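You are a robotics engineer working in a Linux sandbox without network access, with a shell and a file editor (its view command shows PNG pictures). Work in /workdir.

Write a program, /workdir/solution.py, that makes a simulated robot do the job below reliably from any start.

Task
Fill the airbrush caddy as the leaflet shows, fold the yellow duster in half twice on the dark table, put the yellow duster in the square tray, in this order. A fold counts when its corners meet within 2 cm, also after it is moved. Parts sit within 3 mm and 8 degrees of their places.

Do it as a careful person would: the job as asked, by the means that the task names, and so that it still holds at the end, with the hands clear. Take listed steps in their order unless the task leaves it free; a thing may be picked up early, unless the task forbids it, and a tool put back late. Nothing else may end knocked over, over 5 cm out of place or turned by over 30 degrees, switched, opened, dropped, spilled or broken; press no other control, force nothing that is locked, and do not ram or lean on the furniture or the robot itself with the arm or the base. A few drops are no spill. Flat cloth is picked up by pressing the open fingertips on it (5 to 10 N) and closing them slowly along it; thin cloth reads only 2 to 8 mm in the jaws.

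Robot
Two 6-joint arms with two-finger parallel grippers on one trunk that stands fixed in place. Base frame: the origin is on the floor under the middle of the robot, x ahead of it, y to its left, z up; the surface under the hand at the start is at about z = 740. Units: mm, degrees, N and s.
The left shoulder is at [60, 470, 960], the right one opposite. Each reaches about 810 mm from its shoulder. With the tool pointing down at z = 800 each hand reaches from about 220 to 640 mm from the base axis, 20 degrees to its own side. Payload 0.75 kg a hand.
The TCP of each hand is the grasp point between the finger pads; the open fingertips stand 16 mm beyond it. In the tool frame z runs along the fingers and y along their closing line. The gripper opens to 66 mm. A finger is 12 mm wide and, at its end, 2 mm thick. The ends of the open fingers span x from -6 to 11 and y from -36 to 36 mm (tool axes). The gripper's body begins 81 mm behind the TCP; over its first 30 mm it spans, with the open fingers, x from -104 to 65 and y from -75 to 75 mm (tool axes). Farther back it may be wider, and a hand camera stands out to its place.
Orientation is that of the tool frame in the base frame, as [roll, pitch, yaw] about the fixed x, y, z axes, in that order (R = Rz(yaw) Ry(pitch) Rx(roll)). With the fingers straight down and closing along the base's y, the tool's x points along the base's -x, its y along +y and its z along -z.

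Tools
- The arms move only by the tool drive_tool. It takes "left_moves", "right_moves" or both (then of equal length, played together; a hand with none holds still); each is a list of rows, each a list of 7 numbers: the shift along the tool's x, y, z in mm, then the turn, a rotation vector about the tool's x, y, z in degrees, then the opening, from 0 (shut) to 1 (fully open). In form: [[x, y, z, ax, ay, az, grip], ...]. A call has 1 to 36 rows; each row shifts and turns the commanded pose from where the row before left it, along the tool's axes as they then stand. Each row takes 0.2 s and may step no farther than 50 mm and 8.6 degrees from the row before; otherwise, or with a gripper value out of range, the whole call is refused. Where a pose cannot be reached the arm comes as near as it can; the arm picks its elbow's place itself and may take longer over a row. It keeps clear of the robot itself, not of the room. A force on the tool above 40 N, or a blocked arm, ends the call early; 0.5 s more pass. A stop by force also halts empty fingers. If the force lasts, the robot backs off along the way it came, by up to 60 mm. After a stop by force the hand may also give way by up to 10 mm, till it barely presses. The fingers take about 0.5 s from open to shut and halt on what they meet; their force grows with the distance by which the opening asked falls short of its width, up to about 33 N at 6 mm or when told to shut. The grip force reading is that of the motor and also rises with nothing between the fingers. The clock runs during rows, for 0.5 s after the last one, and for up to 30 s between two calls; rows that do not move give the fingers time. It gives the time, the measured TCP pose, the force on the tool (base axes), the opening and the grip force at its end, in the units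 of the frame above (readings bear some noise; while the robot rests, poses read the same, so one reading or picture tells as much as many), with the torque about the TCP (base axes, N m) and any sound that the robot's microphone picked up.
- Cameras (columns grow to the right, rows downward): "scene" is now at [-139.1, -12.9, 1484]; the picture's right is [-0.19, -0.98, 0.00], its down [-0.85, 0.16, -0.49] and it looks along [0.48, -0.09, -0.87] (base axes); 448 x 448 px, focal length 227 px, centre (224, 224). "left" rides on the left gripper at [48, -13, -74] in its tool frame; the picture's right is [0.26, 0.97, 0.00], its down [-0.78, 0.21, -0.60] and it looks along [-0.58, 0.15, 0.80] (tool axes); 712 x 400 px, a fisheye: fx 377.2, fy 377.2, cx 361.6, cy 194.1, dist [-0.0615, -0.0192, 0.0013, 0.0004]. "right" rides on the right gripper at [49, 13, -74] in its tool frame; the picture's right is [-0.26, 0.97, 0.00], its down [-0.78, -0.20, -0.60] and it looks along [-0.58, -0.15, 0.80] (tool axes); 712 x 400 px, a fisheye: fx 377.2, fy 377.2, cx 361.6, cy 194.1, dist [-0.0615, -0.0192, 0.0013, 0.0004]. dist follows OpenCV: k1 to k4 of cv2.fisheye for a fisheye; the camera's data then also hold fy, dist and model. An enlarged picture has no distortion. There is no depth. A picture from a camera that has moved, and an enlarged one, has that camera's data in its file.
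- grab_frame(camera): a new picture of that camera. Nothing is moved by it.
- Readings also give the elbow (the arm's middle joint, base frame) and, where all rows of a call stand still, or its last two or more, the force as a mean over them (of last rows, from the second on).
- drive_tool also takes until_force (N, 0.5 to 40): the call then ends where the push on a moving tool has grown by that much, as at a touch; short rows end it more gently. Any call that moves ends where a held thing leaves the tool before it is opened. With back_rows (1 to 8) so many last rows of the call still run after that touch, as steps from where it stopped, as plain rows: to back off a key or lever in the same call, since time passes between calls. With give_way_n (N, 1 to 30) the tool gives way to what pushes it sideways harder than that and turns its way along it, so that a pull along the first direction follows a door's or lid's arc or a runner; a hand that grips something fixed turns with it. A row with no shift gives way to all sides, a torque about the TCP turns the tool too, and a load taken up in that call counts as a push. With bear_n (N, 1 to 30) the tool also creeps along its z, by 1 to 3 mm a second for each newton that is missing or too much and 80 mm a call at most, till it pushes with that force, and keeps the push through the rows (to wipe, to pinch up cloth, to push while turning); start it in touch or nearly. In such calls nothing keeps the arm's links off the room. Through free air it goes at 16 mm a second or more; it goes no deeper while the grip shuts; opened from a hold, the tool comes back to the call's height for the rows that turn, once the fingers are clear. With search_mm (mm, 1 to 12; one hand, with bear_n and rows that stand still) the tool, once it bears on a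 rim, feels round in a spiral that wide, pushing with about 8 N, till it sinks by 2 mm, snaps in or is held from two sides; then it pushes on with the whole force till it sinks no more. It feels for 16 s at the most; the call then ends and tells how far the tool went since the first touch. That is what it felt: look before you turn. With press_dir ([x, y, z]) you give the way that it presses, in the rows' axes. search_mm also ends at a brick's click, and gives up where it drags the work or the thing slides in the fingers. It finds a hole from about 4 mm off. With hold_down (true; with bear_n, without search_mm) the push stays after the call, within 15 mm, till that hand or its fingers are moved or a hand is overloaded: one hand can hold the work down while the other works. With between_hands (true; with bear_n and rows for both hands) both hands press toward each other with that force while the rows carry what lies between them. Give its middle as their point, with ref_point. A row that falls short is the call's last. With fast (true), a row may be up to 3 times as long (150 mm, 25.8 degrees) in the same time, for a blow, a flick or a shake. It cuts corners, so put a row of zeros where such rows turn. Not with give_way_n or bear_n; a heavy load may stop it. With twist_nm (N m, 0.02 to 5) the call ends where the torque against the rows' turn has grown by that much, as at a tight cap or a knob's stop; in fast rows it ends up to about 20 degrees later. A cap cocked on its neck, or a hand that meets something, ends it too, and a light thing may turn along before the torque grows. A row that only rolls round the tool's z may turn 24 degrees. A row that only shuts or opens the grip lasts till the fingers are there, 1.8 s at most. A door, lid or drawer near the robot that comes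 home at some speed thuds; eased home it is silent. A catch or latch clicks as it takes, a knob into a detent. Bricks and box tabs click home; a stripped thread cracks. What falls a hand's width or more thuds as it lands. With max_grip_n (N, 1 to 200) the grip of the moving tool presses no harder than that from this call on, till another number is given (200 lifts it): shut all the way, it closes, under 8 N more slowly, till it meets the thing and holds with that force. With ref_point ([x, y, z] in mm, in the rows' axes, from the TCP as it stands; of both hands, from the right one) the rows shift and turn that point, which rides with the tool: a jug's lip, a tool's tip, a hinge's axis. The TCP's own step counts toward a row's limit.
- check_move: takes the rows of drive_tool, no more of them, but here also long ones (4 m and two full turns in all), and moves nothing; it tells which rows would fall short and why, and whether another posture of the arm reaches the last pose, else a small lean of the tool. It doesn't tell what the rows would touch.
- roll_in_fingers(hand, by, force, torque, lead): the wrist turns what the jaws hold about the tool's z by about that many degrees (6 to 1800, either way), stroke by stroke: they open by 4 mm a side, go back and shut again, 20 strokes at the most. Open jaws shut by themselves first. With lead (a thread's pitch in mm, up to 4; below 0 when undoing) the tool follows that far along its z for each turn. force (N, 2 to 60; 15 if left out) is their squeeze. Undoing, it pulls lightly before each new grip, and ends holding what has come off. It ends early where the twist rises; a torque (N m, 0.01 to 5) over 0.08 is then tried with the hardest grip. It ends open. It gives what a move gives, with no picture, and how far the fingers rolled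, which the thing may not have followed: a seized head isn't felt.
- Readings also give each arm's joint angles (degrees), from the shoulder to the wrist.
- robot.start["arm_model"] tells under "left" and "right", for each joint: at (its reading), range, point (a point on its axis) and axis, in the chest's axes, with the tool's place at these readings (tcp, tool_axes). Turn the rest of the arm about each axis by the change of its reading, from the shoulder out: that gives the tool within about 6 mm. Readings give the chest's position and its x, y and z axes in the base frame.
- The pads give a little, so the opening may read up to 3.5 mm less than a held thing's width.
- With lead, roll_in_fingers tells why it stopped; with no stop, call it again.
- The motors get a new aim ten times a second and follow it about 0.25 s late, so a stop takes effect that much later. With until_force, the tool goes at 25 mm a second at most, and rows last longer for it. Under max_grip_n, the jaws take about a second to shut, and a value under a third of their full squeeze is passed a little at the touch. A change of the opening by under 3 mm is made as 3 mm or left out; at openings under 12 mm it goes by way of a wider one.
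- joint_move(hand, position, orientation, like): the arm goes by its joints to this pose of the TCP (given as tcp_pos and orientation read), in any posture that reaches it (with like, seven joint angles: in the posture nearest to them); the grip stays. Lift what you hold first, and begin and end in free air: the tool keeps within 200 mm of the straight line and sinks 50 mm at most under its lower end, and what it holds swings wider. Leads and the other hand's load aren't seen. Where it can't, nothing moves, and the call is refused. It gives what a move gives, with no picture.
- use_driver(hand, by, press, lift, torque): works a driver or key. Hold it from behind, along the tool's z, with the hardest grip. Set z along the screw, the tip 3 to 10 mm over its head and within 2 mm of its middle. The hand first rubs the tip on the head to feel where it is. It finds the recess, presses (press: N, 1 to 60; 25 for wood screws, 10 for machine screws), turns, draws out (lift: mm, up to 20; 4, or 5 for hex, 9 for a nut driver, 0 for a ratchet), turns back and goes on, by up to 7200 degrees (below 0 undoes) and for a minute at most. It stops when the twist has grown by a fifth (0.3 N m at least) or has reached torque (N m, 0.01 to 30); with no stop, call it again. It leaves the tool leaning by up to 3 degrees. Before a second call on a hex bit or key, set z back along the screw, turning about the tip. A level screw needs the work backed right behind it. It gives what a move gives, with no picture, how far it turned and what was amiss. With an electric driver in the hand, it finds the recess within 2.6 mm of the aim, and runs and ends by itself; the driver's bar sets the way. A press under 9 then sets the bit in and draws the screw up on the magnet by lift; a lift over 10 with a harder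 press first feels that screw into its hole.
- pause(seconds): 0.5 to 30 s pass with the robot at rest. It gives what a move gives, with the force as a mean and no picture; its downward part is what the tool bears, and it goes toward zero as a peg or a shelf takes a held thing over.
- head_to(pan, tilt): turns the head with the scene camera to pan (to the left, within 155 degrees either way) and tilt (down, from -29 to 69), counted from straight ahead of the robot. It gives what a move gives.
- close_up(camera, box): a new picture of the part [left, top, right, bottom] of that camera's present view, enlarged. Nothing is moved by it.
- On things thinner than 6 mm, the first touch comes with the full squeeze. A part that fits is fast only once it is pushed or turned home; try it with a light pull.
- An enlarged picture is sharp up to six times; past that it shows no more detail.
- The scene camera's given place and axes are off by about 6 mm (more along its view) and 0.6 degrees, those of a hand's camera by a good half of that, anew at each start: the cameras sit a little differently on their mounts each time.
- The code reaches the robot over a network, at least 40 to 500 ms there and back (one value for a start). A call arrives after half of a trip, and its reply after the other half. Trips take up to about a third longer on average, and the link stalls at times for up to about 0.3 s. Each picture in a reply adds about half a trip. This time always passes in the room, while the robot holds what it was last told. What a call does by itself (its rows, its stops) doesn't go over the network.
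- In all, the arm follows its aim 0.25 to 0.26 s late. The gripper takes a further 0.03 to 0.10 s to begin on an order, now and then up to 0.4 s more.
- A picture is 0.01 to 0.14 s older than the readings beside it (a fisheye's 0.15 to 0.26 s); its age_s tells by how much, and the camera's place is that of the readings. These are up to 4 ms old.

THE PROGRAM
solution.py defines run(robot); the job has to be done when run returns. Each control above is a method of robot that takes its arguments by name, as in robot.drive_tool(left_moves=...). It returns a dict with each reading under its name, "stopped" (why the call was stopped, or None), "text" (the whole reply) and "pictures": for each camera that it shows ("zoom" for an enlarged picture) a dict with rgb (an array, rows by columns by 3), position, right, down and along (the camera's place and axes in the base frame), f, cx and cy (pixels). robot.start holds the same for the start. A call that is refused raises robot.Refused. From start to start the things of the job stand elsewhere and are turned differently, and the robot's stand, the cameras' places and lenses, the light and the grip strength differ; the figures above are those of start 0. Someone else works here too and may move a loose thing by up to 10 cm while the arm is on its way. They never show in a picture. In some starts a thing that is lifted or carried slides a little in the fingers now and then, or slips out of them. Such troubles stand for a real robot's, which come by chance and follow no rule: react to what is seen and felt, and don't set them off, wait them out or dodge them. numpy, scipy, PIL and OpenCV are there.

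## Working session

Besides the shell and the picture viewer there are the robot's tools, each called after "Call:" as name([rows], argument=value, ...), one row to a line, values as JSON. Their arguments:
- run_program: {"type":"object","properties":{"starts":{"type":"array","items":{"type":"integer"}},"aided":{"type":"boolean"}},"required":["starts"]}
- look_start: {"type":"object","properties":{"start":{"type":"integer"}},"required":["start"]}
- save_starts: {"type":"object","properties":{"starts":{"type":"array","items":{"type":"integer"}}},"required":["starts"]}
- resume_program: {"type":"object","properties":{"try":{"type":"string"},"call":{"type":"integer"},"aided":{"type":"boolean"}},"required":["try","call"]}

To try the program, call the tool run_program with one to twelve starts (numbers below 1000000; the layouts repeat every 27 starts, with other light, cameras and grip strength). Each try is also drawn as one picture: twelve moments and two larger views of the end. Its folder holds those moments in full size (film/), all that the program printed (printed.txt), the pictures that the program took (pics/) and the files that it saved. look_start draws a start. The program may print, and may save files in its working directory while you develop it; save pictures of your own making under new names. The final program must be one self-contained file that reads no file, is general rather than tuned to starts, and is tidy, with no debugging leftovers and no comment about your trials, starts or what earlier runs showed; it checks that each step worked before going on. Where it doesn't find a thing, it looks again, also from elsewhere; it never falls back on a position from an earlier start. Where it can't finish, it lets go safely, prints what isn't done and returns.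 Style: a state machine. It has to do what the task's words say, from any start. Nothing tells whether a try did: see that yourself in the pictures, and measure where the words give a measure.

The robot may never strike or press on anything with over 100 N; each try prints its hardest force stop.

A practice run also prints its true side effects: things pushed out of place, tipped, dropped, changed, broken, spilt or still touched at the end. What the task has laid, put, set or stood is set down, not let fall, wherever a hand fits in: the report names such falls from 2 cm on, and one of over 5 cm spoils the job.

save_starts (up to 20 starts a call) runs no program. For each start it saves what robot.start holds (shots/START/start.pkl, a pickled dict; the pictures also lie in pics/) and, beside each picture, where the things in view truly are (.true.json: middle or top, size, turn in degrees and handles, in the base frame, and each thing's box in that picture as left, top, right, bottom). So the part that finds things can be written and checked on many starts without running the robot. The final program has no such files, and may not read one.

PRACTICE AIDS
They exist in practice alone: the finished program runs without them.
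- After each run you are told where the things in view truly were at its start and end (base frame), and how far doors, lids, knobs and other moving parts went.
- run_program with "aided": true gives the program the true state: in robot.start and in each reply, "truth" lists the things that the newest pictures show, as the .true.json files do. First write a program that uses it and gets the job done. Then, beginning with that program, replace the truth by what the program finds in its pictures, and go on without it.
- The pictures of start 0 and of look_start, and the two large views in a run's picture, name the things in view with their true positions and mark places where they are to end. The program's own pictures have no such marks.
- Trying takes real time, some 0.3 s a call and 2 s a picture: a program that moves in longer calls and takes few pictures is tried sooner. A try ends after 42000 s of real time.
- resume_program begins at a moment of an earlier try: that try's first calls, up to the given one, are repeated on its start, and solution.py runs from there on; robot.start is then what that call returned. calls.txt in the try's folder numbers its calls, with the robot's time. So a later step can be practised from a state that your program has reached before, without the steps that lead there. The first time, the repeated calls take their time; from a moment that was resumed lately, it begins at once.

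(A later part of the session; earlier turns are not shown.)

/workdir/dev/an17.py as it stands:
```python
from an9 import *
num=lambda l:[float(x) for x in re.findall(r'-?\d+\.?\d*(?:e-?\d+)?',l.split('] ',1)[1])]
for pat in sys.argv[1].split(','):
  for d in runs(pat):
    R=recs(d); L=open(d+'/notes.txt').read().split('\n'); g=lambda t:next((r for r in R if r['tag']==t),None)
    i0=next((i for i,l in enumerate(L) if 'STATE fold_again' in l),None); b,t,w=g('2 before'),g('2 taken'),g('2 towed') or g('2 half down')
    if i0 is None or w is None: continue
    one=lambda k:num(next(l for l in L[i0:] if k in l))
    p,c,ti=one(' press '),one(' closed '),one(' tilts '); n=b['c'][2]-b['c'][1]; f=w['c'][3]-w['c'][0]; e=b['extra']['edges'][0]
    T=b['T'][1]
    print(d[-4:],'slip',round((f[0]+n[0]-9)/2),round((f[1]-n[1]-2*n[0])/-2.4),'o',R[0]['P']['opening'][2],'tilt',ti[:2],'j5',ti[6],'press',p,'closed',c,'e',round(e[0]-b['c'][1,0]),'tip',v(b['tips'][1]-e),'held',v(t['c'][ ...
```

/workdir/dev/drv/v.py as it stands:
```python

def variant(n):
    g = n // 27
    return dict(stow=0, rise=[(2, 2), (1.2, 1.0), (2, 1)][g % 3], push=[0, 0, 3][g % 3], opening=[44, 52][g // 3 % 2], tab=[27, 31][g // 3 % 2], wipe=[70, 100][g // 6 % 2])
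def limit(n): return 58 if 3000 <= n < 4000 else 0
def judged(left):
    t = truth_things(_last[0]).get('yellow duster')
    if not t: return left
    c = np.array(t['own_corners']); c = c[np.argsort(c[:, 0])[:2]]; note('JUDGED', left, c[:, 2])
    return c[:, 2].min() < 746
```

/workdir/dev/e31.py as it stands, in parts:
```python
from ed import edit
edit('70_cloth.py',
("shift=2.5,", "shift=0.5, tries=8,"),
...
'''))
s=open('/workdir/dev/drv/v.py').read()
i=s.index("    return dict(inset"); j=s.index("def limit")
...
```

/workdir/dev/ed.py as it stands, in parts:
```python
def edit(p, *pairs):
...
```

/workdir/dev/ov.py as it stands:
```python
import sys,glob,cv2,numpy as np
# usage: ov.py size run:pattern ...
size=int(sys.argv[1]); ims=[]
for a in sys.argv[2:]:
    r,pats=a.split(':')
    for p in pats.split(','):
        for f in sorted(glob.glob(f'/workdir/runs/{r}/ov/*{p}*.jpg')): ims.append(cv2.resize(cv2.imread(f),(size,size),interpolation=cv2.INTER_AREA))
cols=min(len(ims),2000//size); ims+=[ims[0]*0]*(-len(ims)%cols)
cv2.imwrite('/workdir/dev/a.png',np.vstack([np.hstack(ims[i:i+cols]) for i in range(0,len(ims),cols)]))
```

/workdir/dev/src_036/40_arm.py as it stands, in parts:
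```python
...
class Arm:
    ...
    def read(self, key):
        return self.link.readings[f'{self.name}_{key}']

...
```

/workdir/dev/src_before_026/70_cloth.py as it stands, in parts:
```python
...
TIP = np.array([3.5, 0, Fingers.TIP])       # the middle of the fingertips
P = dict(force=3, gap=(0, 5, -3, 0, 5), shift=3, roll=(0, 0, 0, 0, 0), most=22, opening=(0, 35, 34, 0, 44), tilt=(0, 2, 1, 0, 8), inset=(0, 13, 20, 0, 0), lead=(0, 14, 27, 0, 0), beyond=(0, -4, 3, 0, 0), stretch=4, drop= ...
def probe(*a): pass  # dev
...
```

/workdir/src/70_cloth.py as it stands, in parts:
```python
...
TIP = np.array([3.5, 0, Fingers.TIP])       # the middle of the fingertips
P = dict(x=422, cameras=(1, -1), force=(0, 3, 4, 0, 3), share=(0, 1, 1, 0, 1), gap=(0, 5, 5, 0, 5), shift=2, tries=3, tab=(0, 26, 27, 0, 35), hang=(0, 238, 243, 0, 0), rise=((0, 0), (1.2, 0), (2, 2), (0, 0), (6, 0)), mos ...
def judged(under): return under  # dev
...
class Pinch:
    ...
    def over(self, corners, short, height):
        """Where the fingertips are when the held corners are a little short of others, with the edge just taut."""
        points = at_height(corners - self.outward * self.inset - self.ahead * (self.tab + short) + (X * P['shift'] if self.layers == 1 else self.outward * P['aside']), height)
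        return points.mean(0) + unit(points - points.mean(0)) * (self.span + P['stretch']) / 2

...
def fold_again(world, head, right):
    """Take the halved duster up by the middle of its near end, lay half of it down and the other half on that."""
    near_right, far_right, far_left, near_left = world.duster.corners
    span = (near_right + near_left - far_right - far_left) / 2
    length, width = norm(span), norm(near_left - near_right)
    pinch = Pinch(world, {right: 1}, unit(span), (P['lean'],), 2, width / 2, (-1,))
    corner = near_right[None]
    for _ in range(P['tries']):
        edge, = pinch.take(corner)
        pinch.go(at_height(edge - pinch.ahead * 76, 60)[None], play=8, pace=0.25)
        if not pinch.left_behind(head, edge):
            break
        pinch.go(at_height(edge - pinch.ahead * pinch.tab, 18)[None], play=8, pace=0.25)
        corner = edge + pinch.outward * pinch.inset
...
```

```bash
cd /workdir/dev; python an17.py 037 | cut -c1-190; python an16.py 037 rise push opening wipe
```

```text
4881 slip 0 1 o 44 tilt [2.6, 11.4] j5 41.0 press [-0.66, -1.85, -2.52, 3.0, 2.2, 13.2] closed [-6.09, -0.6, -1.87, -0.7, -2.8, 6.7, 3.8, 25.2] e 0 tip (18,-0,9) held (-33,-42,11) (-26,-56,1
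4913 slip 2 4 o 44 tilt [1.56, 12.44] j5 50.0 press [-1.55, -0.97, 0.02, -2.1, -3.3, 15.7] closed [-1.7, 1.38, 0.67, 1.2, 0.8, 10.0, 2.5, 30.9] e -3 tip (18,-0,8) held (9,-49,9) (8,-61,16)
4932 slip 2 2 o 44 tilt [2.6, 11.4] j5 48.0 press [-0.65, -0.33, -0.5, 1.6, 1.0, 18.7] closed [3.71, -0.62, 0.34, 0.5, 3.6, 7.4, 7.4, 10.8] e -2 tip (17,-0,10) held (-38,-40,4) (-27,-58,12)
4967 slip 6 10 o 52 tilt [2.2, 11.8] j5 48.0 press [-0.41, -0.23, -0.2, -1.7, -3.2, 15.6] closed [-9.47, 5.84, 0.25, -3.0, 0.3, 13.5, 2.9, 32.9] e -2 tip (21,-1,9) held (-28,-50,1) (-24,-59,
4986 slip 6 10 o 52 tilt [1.32, 12.68] j5 48.0 press [0.37, -0.57, -0.77, -0.2, 1.4, 15.3] closed [-6.07, 1.92, -0.38, -0.7, 1.3, 8.5, 3.0, 27.3] e -2 tip (21,0,9) held (-30,-50,5) (-25,-59,
5016 slip 6 11 o 52 tilt [2.2, 11.8] j5 43.0 press [-0.37, -0.93, -2.53, 2.0, 1.5, 14.9] closed [2.41, -2.69, -1.93, 3.1, 5.3, 2.5, 3.1, 20.9] e 0 tip (21,-1,9) held (-31,-38,4) (-27,-58,17)
5040 slip 4 10 o 44 tilt [2.6, 11.4] j5 49.0 press [0.84, -0.07, -0.78, 0.9, -0.6, 14.7] closed [-14.26, 3.44, -0.58, -5.4, -0.9, 14.3, 5.7, 13.5] e -3 tip (18,0,10) held (-45,-39,-5) (-34,-
5070 slip 3 1 o 44 tilt [1.56, 12.44] j5 45.0 press [-1.38, -1.48, -2.12, 1.7, 2.3, 13.6] closed [-4.0, -0.76, -2.07, 1.2, 3.5, 8.1, 4.2, 26.8] e -2 tip (17,-2,10) held (-36,-32,4) (-29,-50,
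5102 slip 3 7 o 44 tilt [2.6, 11.4] j5 46.0 press [-0.1, -0.85, -0.82, -1.3, -1.2, 15.2] closed [4.82, -0.87, -0.31, 1.8, 3.4, 6.3, 3.4, 32.4] e -2 tip (17,-1,9) held (-34,-34,-3) (-22,-58,2
5124 slip 5 5 o 52 tilt [2.2, 11.8] j5 43.0 press [-1.2, -1.29, -2.33, 0.2, -0.8, 14.1] closed [-6.18, 1.47, -1.96, -0.7, 2.5, 10.9, 3.1, 33.2] e 0 tip (21,-0,10) held (-29,-51,3) (-24,-58,7
5156 slip 8 13 o 52 tilt [1.32, 12.68] j5 52.0 press [0.44, -0.69, -0.44, 2.1, 0.2, 15.2] closed [-4.07, 2.95, -0.08, -0.8, 1.1, 9.7, 2.9, 27.0] e -2 tip (22,-1,8) held (-31,-43,-3) (-30,-57
5175 slip 4 4 o 52 tilt [2.2, 11.8] j5 47.0 press [0.25, -0.99, -0.53, -0.9, -1.2, 15.9] closed [3.17, 0.86, -0.14, 0.3, 4.9, 7.0, 3.8, 9.7] e -3 tip (21,-0,9) held (-34,-49,5) (-31,-58,11)
== 037_start4881 rise=(2, 2)
    half n(11,-7) f(1,8) | OK e(-0,60) j3.4 u84 f(2,9) | hang(1,23,1) | tow(-1,13) r204 | down(-1,13) | tip(35,56,23) | Q (-1,13,0)(-3,2,1)(12,-7,0) ALL 24
== 037_start4913 rise=(1.2, 1.0)
    half n(0,-9) f(-13,-12) | OK e(-3,56) j2.4 u81 f(2,-6) | hang(20,-13,10) | tow(13,-19) r194 | down(13,-20) | tip(49,39,24) | Q (13,-21,0)(26,-9,2)(27,-20,2) ALL 34
== 037_start4932 rise=(2, 1)
    half n(8,-2) f(-2,8) | OK e(-2,63) j4.8 u120 f(-2,9) | hang(6,13,4) | tow(4,9) r204 | down(3,9) | tip(36,59,22) | Q (3,9,-1)(-6,2,0)(3,-6,0) ALL 15
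== 037_start4967 rise=(2, 2)
    half n(6,-7) f(-5,0) | OK e(-2,61) j2.8 u93 f(-2,2) | hang(21,14,8) | tow(14,-18) r194 | down(14,-19) | tip(53,38,22) | Q (14,-20,0)(18,-24,0)(17,-22,1) ALL 30
== 037_start4986 rise=(1.2, 1.0)
    half n(6,-6) f(-4,4) | OK e(-2,63) j2.9 u97 f(-3,4) | hang(21,13,9) | tow(14,-17) r201 | down(14,-18) | tip(50,37,23) | Q (13,-20,-1)(16,-22,0)(15,-25,0) ALL 29
== 037_start5016 rise=(2, 1)
    half n(10,-8) f(1,10) | OK e(0,61) j3.1 u103 f(0,10) | hang(8,15,2) | tow(11,-14) r195 | down(10,-14) | tip(48,39,22) | Q (11,-15,-1)(14,-20,-1)(21,-32,-1) ALL 38
== 037_start5040 rise=(2, 2)
    half n(3,2) f(-7,0) | OK e(-3,69) j3.4 u65 f(-5,1) | hang(12,16,7) | tow(15,-17) r187 | down(15,-17) | tip(37,57,20) | Q (15,-17,5)(-2,-7,1)(-1,-10,2) ALL 23
== 037_start5070 rise=(1.2, 1.0)
    half n(3,3) f(-7,6) | OK e(-2,67) j2.4 u86 f(-7,7) | hang(0,26,11) | tow(12,7) r188 | down(12,7) | tip(36,56,21) | Q (12,7,-1)(47,47,1)(11,1,2) ALL 66
== 037_start5102 rise=(2, 1)
    half n(4,-7) f(-3,-1) | OK e(-2,60) j3.1 u85 f(-2,-1) | hang(11,16,4) | tow(11,-16) r178 | down(12,-16) | tip(48,43,24) | Q (12,-17,0)(16,-12,2)(19,-18,2) ALL 26
== 037_start5124 rise=(2, 2)
    half n(9,-1) f(0,13) | OK e(-0,64) j2.8 u94 f(0,13) | hang(8,12,9) | tow(10,4) r175 | down(10,3) | tip(39,57,23) | Q (10,3,-1)(4,-3,1)(5,2,3) ALL 10
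== 037_start5156 rise=(1.2, 1.0)
    half n(9,-5) f(-2,4) | OK e(-2,61) j2.9 u87 f(-2,4) | hang(22,6,11) | tow(16,-19) r174 | down(15,-20) | tip(57,34,25) | Q (13,-21,0)(30,-24,1)(27,-28,0) ALL 39
== 037_start5175 rise=(2, 1)
    half n(7,-2) f(-1,10) | OK e(-3,66) j3.4 u120 f(-1,10) | hang(16,15,9) | tow(10,3) r174 | down(10,3) | tip(38,62,22) | Q (10,3,-1)(7,-1,1)(8,-3,1) ALL 10
```

```bash
cd /workdir/dev; python ov.py 500 037_start4967:2_risen,2_towed 037_start5016:2_risen,2_towed 037_start5102:2_risen,2_towed 037_start5156:2_risen,2_towed 037_start4932:2_risen,2_towed 037_start5124:2_risen,2_towed 037_start5175:2_risen,2_towed 037_start4881:2_risen,2_towed
```

```text
(no output)
```

View /workdir/dev/a.png

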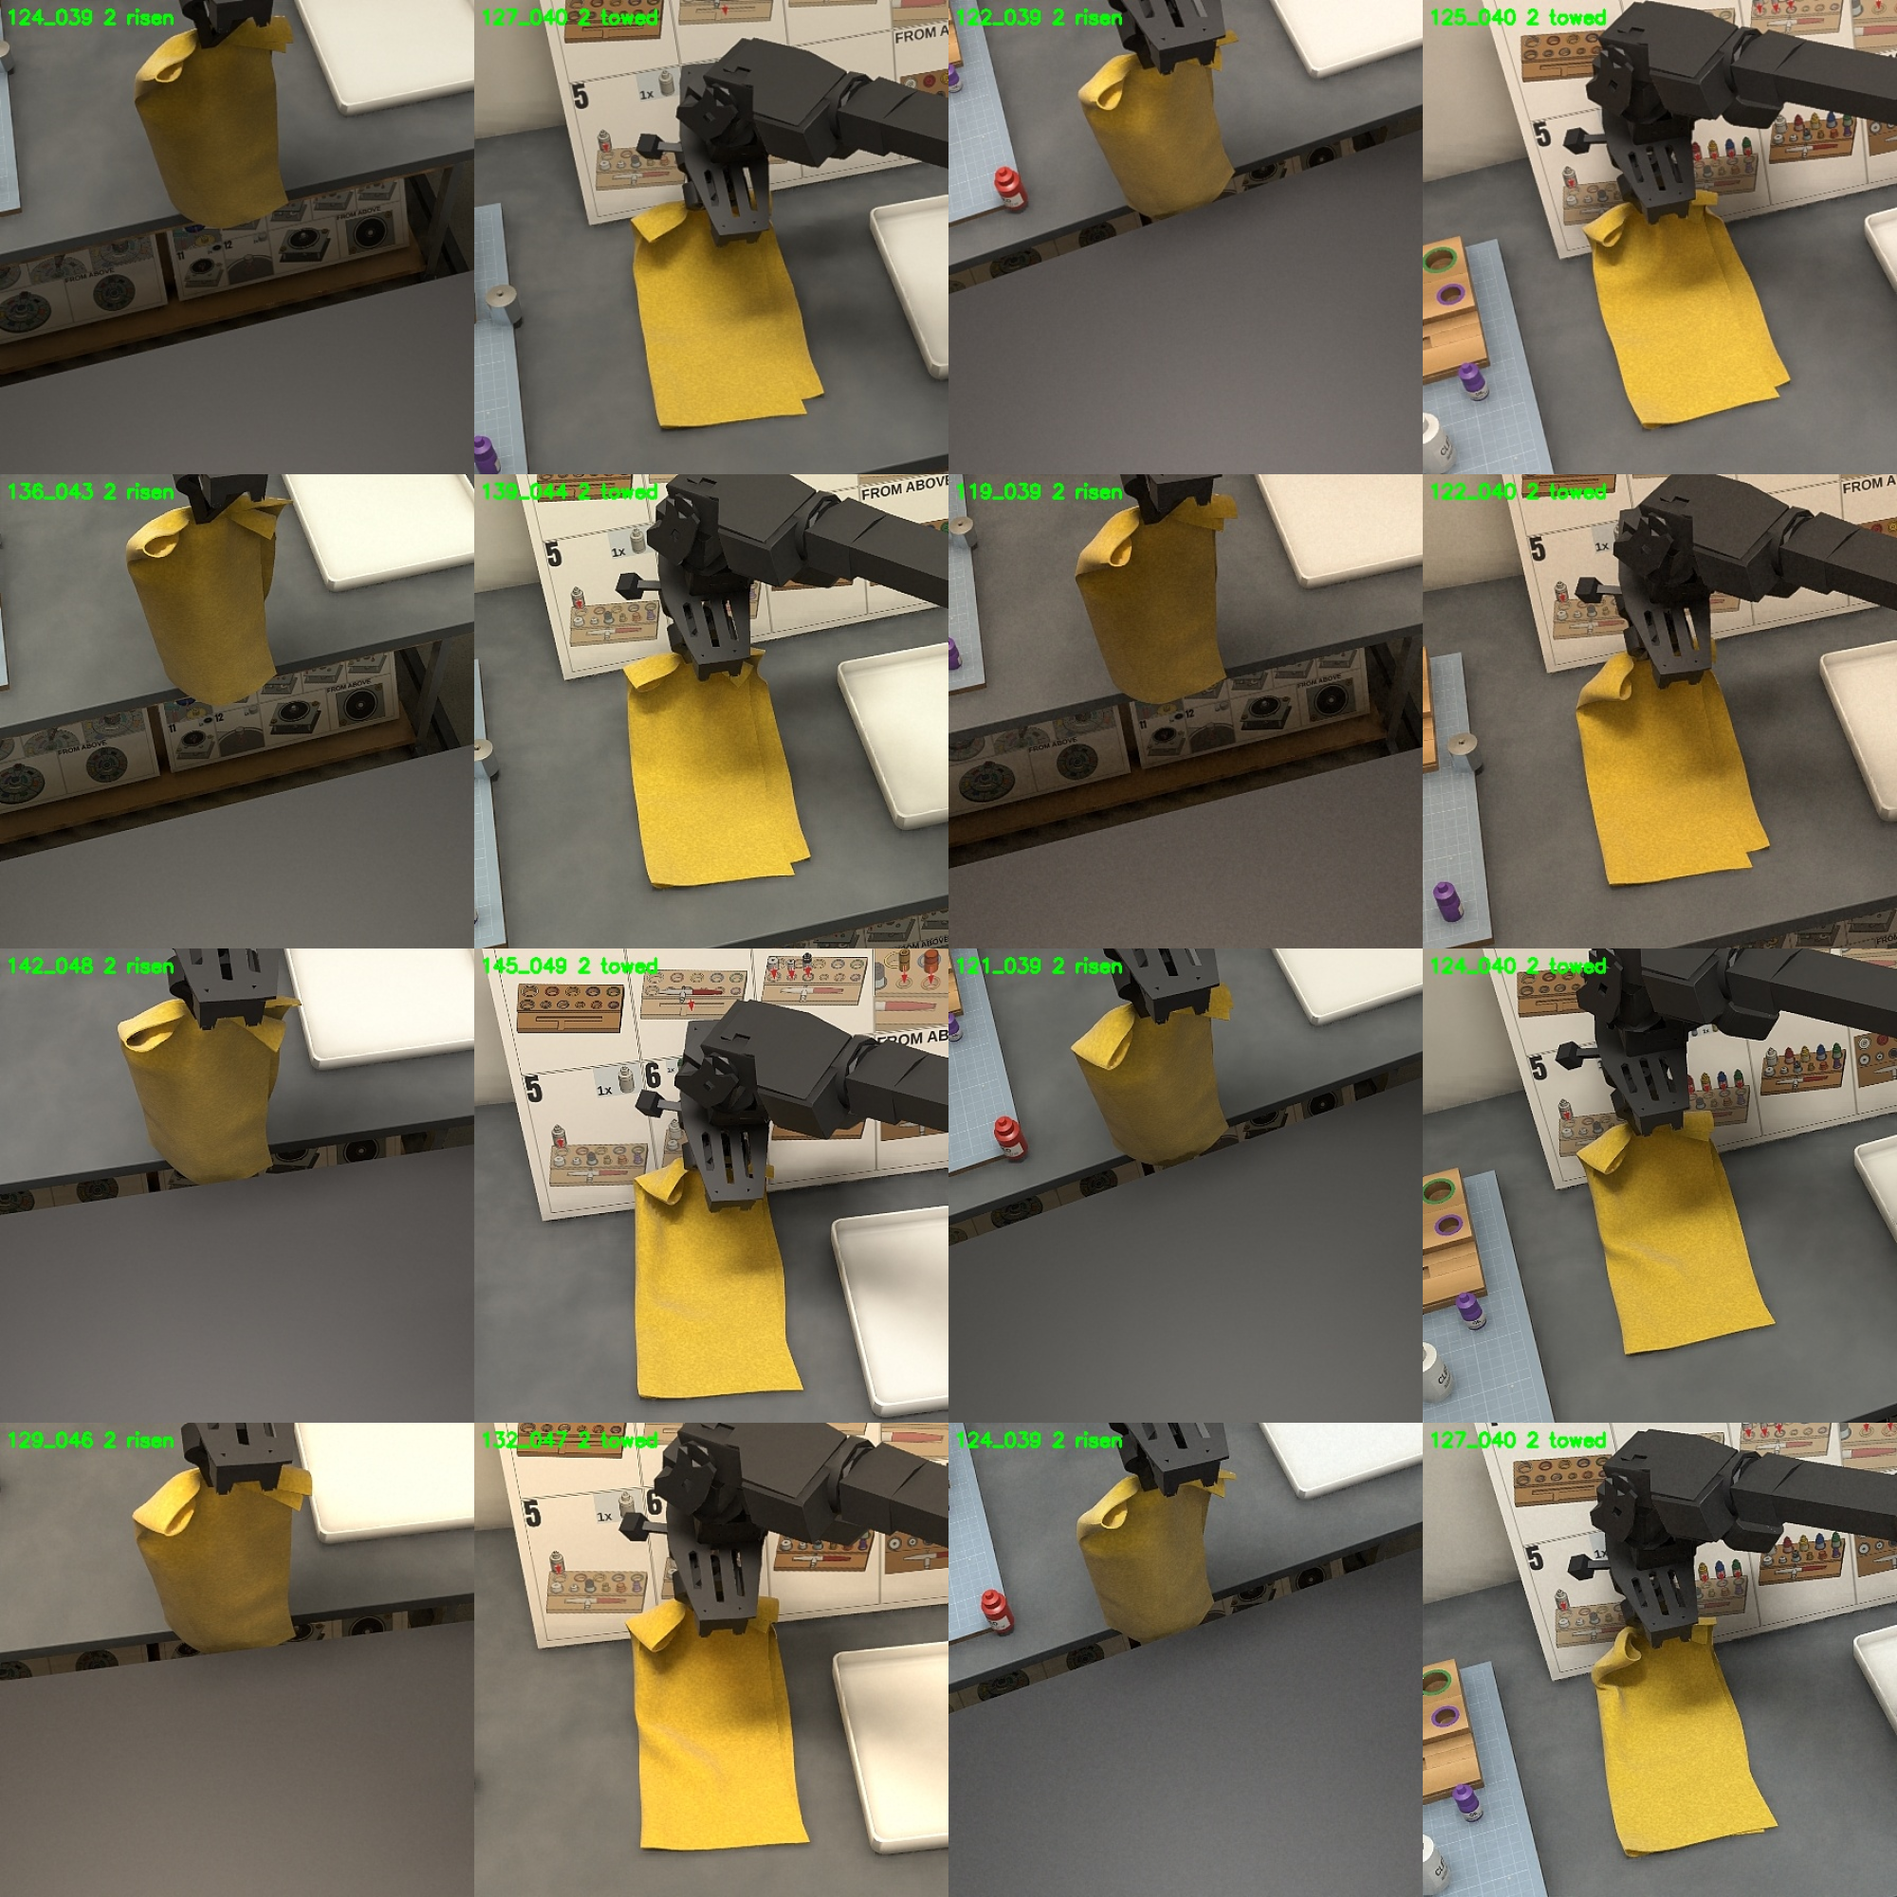

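```bash
cd /workdir/dev; python - <<'EOF'
from ed import edit
edit('70_cloth.py',
("push=(0, 0, 0, 0, 0))","push=(0, 0, 2, 0, 0), short=(7, 0), inset2=56)"),
("shift=2,","shift=3,"),("tab=(0, 26, 27, 0, 35)","tab=(0, 26, 31, 0, 35)"),("(1.2, 0), (2, 2),","(1.2, 0), (1.6, 1),"),("aside=5","aside=3"),("opening=(0, 35, 44, 0, 44)","opening=(0, 35, 52, 0, 44)"),
("(X * P['shift'] if self.layers == 1","(X * P['shift'] - np.outer(P['short'], self.ahead) if self.layers == 1"),
("2, width / 2, (-1,))","2, P['inset2'], (-1,))"))
import re
s=open('/workdir/dev/drv/v.py').read()
s=re.sub(r"    return dict\(.*\n","    return dict(stow=0, opening=[46, 52, 56][g % 3], short=[(6, 0), (10, 2)][g // 3 % 2], inset2=[56, 49][g // 6 % 2])\n",s,count=1)
open('/workdir/dev/drv/v.py','w').write(s)
EOF
python build.py util c11 v; python dry8.py "G['judged']=lambda u:0; Pinch.left_behind=lambda *a:0; P['opening']=(0,35,56,0,44)" 18,21,26 | tail -20; python -c "print([27*(192+i)+l for i,l in enumerate([21,26,18,26,18,21,18,21,26,21,26,18])])"
```

```text
2896 lines
18 (422, 27) [16,4,[18,29,-57],[-4,58,153]][16,-4,8,0] v[-33,183,157] | [-4,[-15,41,160]][-4,0] v[220,193] | [8,[11,71,-47]][8,0] vNone 231 7
21 (422, -124) [20,4,[13,39,-41],[-6,41,143]][24,-16,4,0] v[-30,183,164] | [-4,[-17,33,159]][-4,0] v[220,193] | [0,[5,72,-48]][0,0] vNone 228 7
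26 (522, -124) [20,4,[15,50,-52],[-5,53,134]][28,-24,12,4] v[-31,183,162] | [-4,[-12,38,147]][-4,0] v[220,193] | [8,[11,74,-55]][8,0] vNone 231 7
[5205, 5237, 5256, 5291, 5310, 5340, 5364, 5394, 5426, 5448, 5480, 5499]
```

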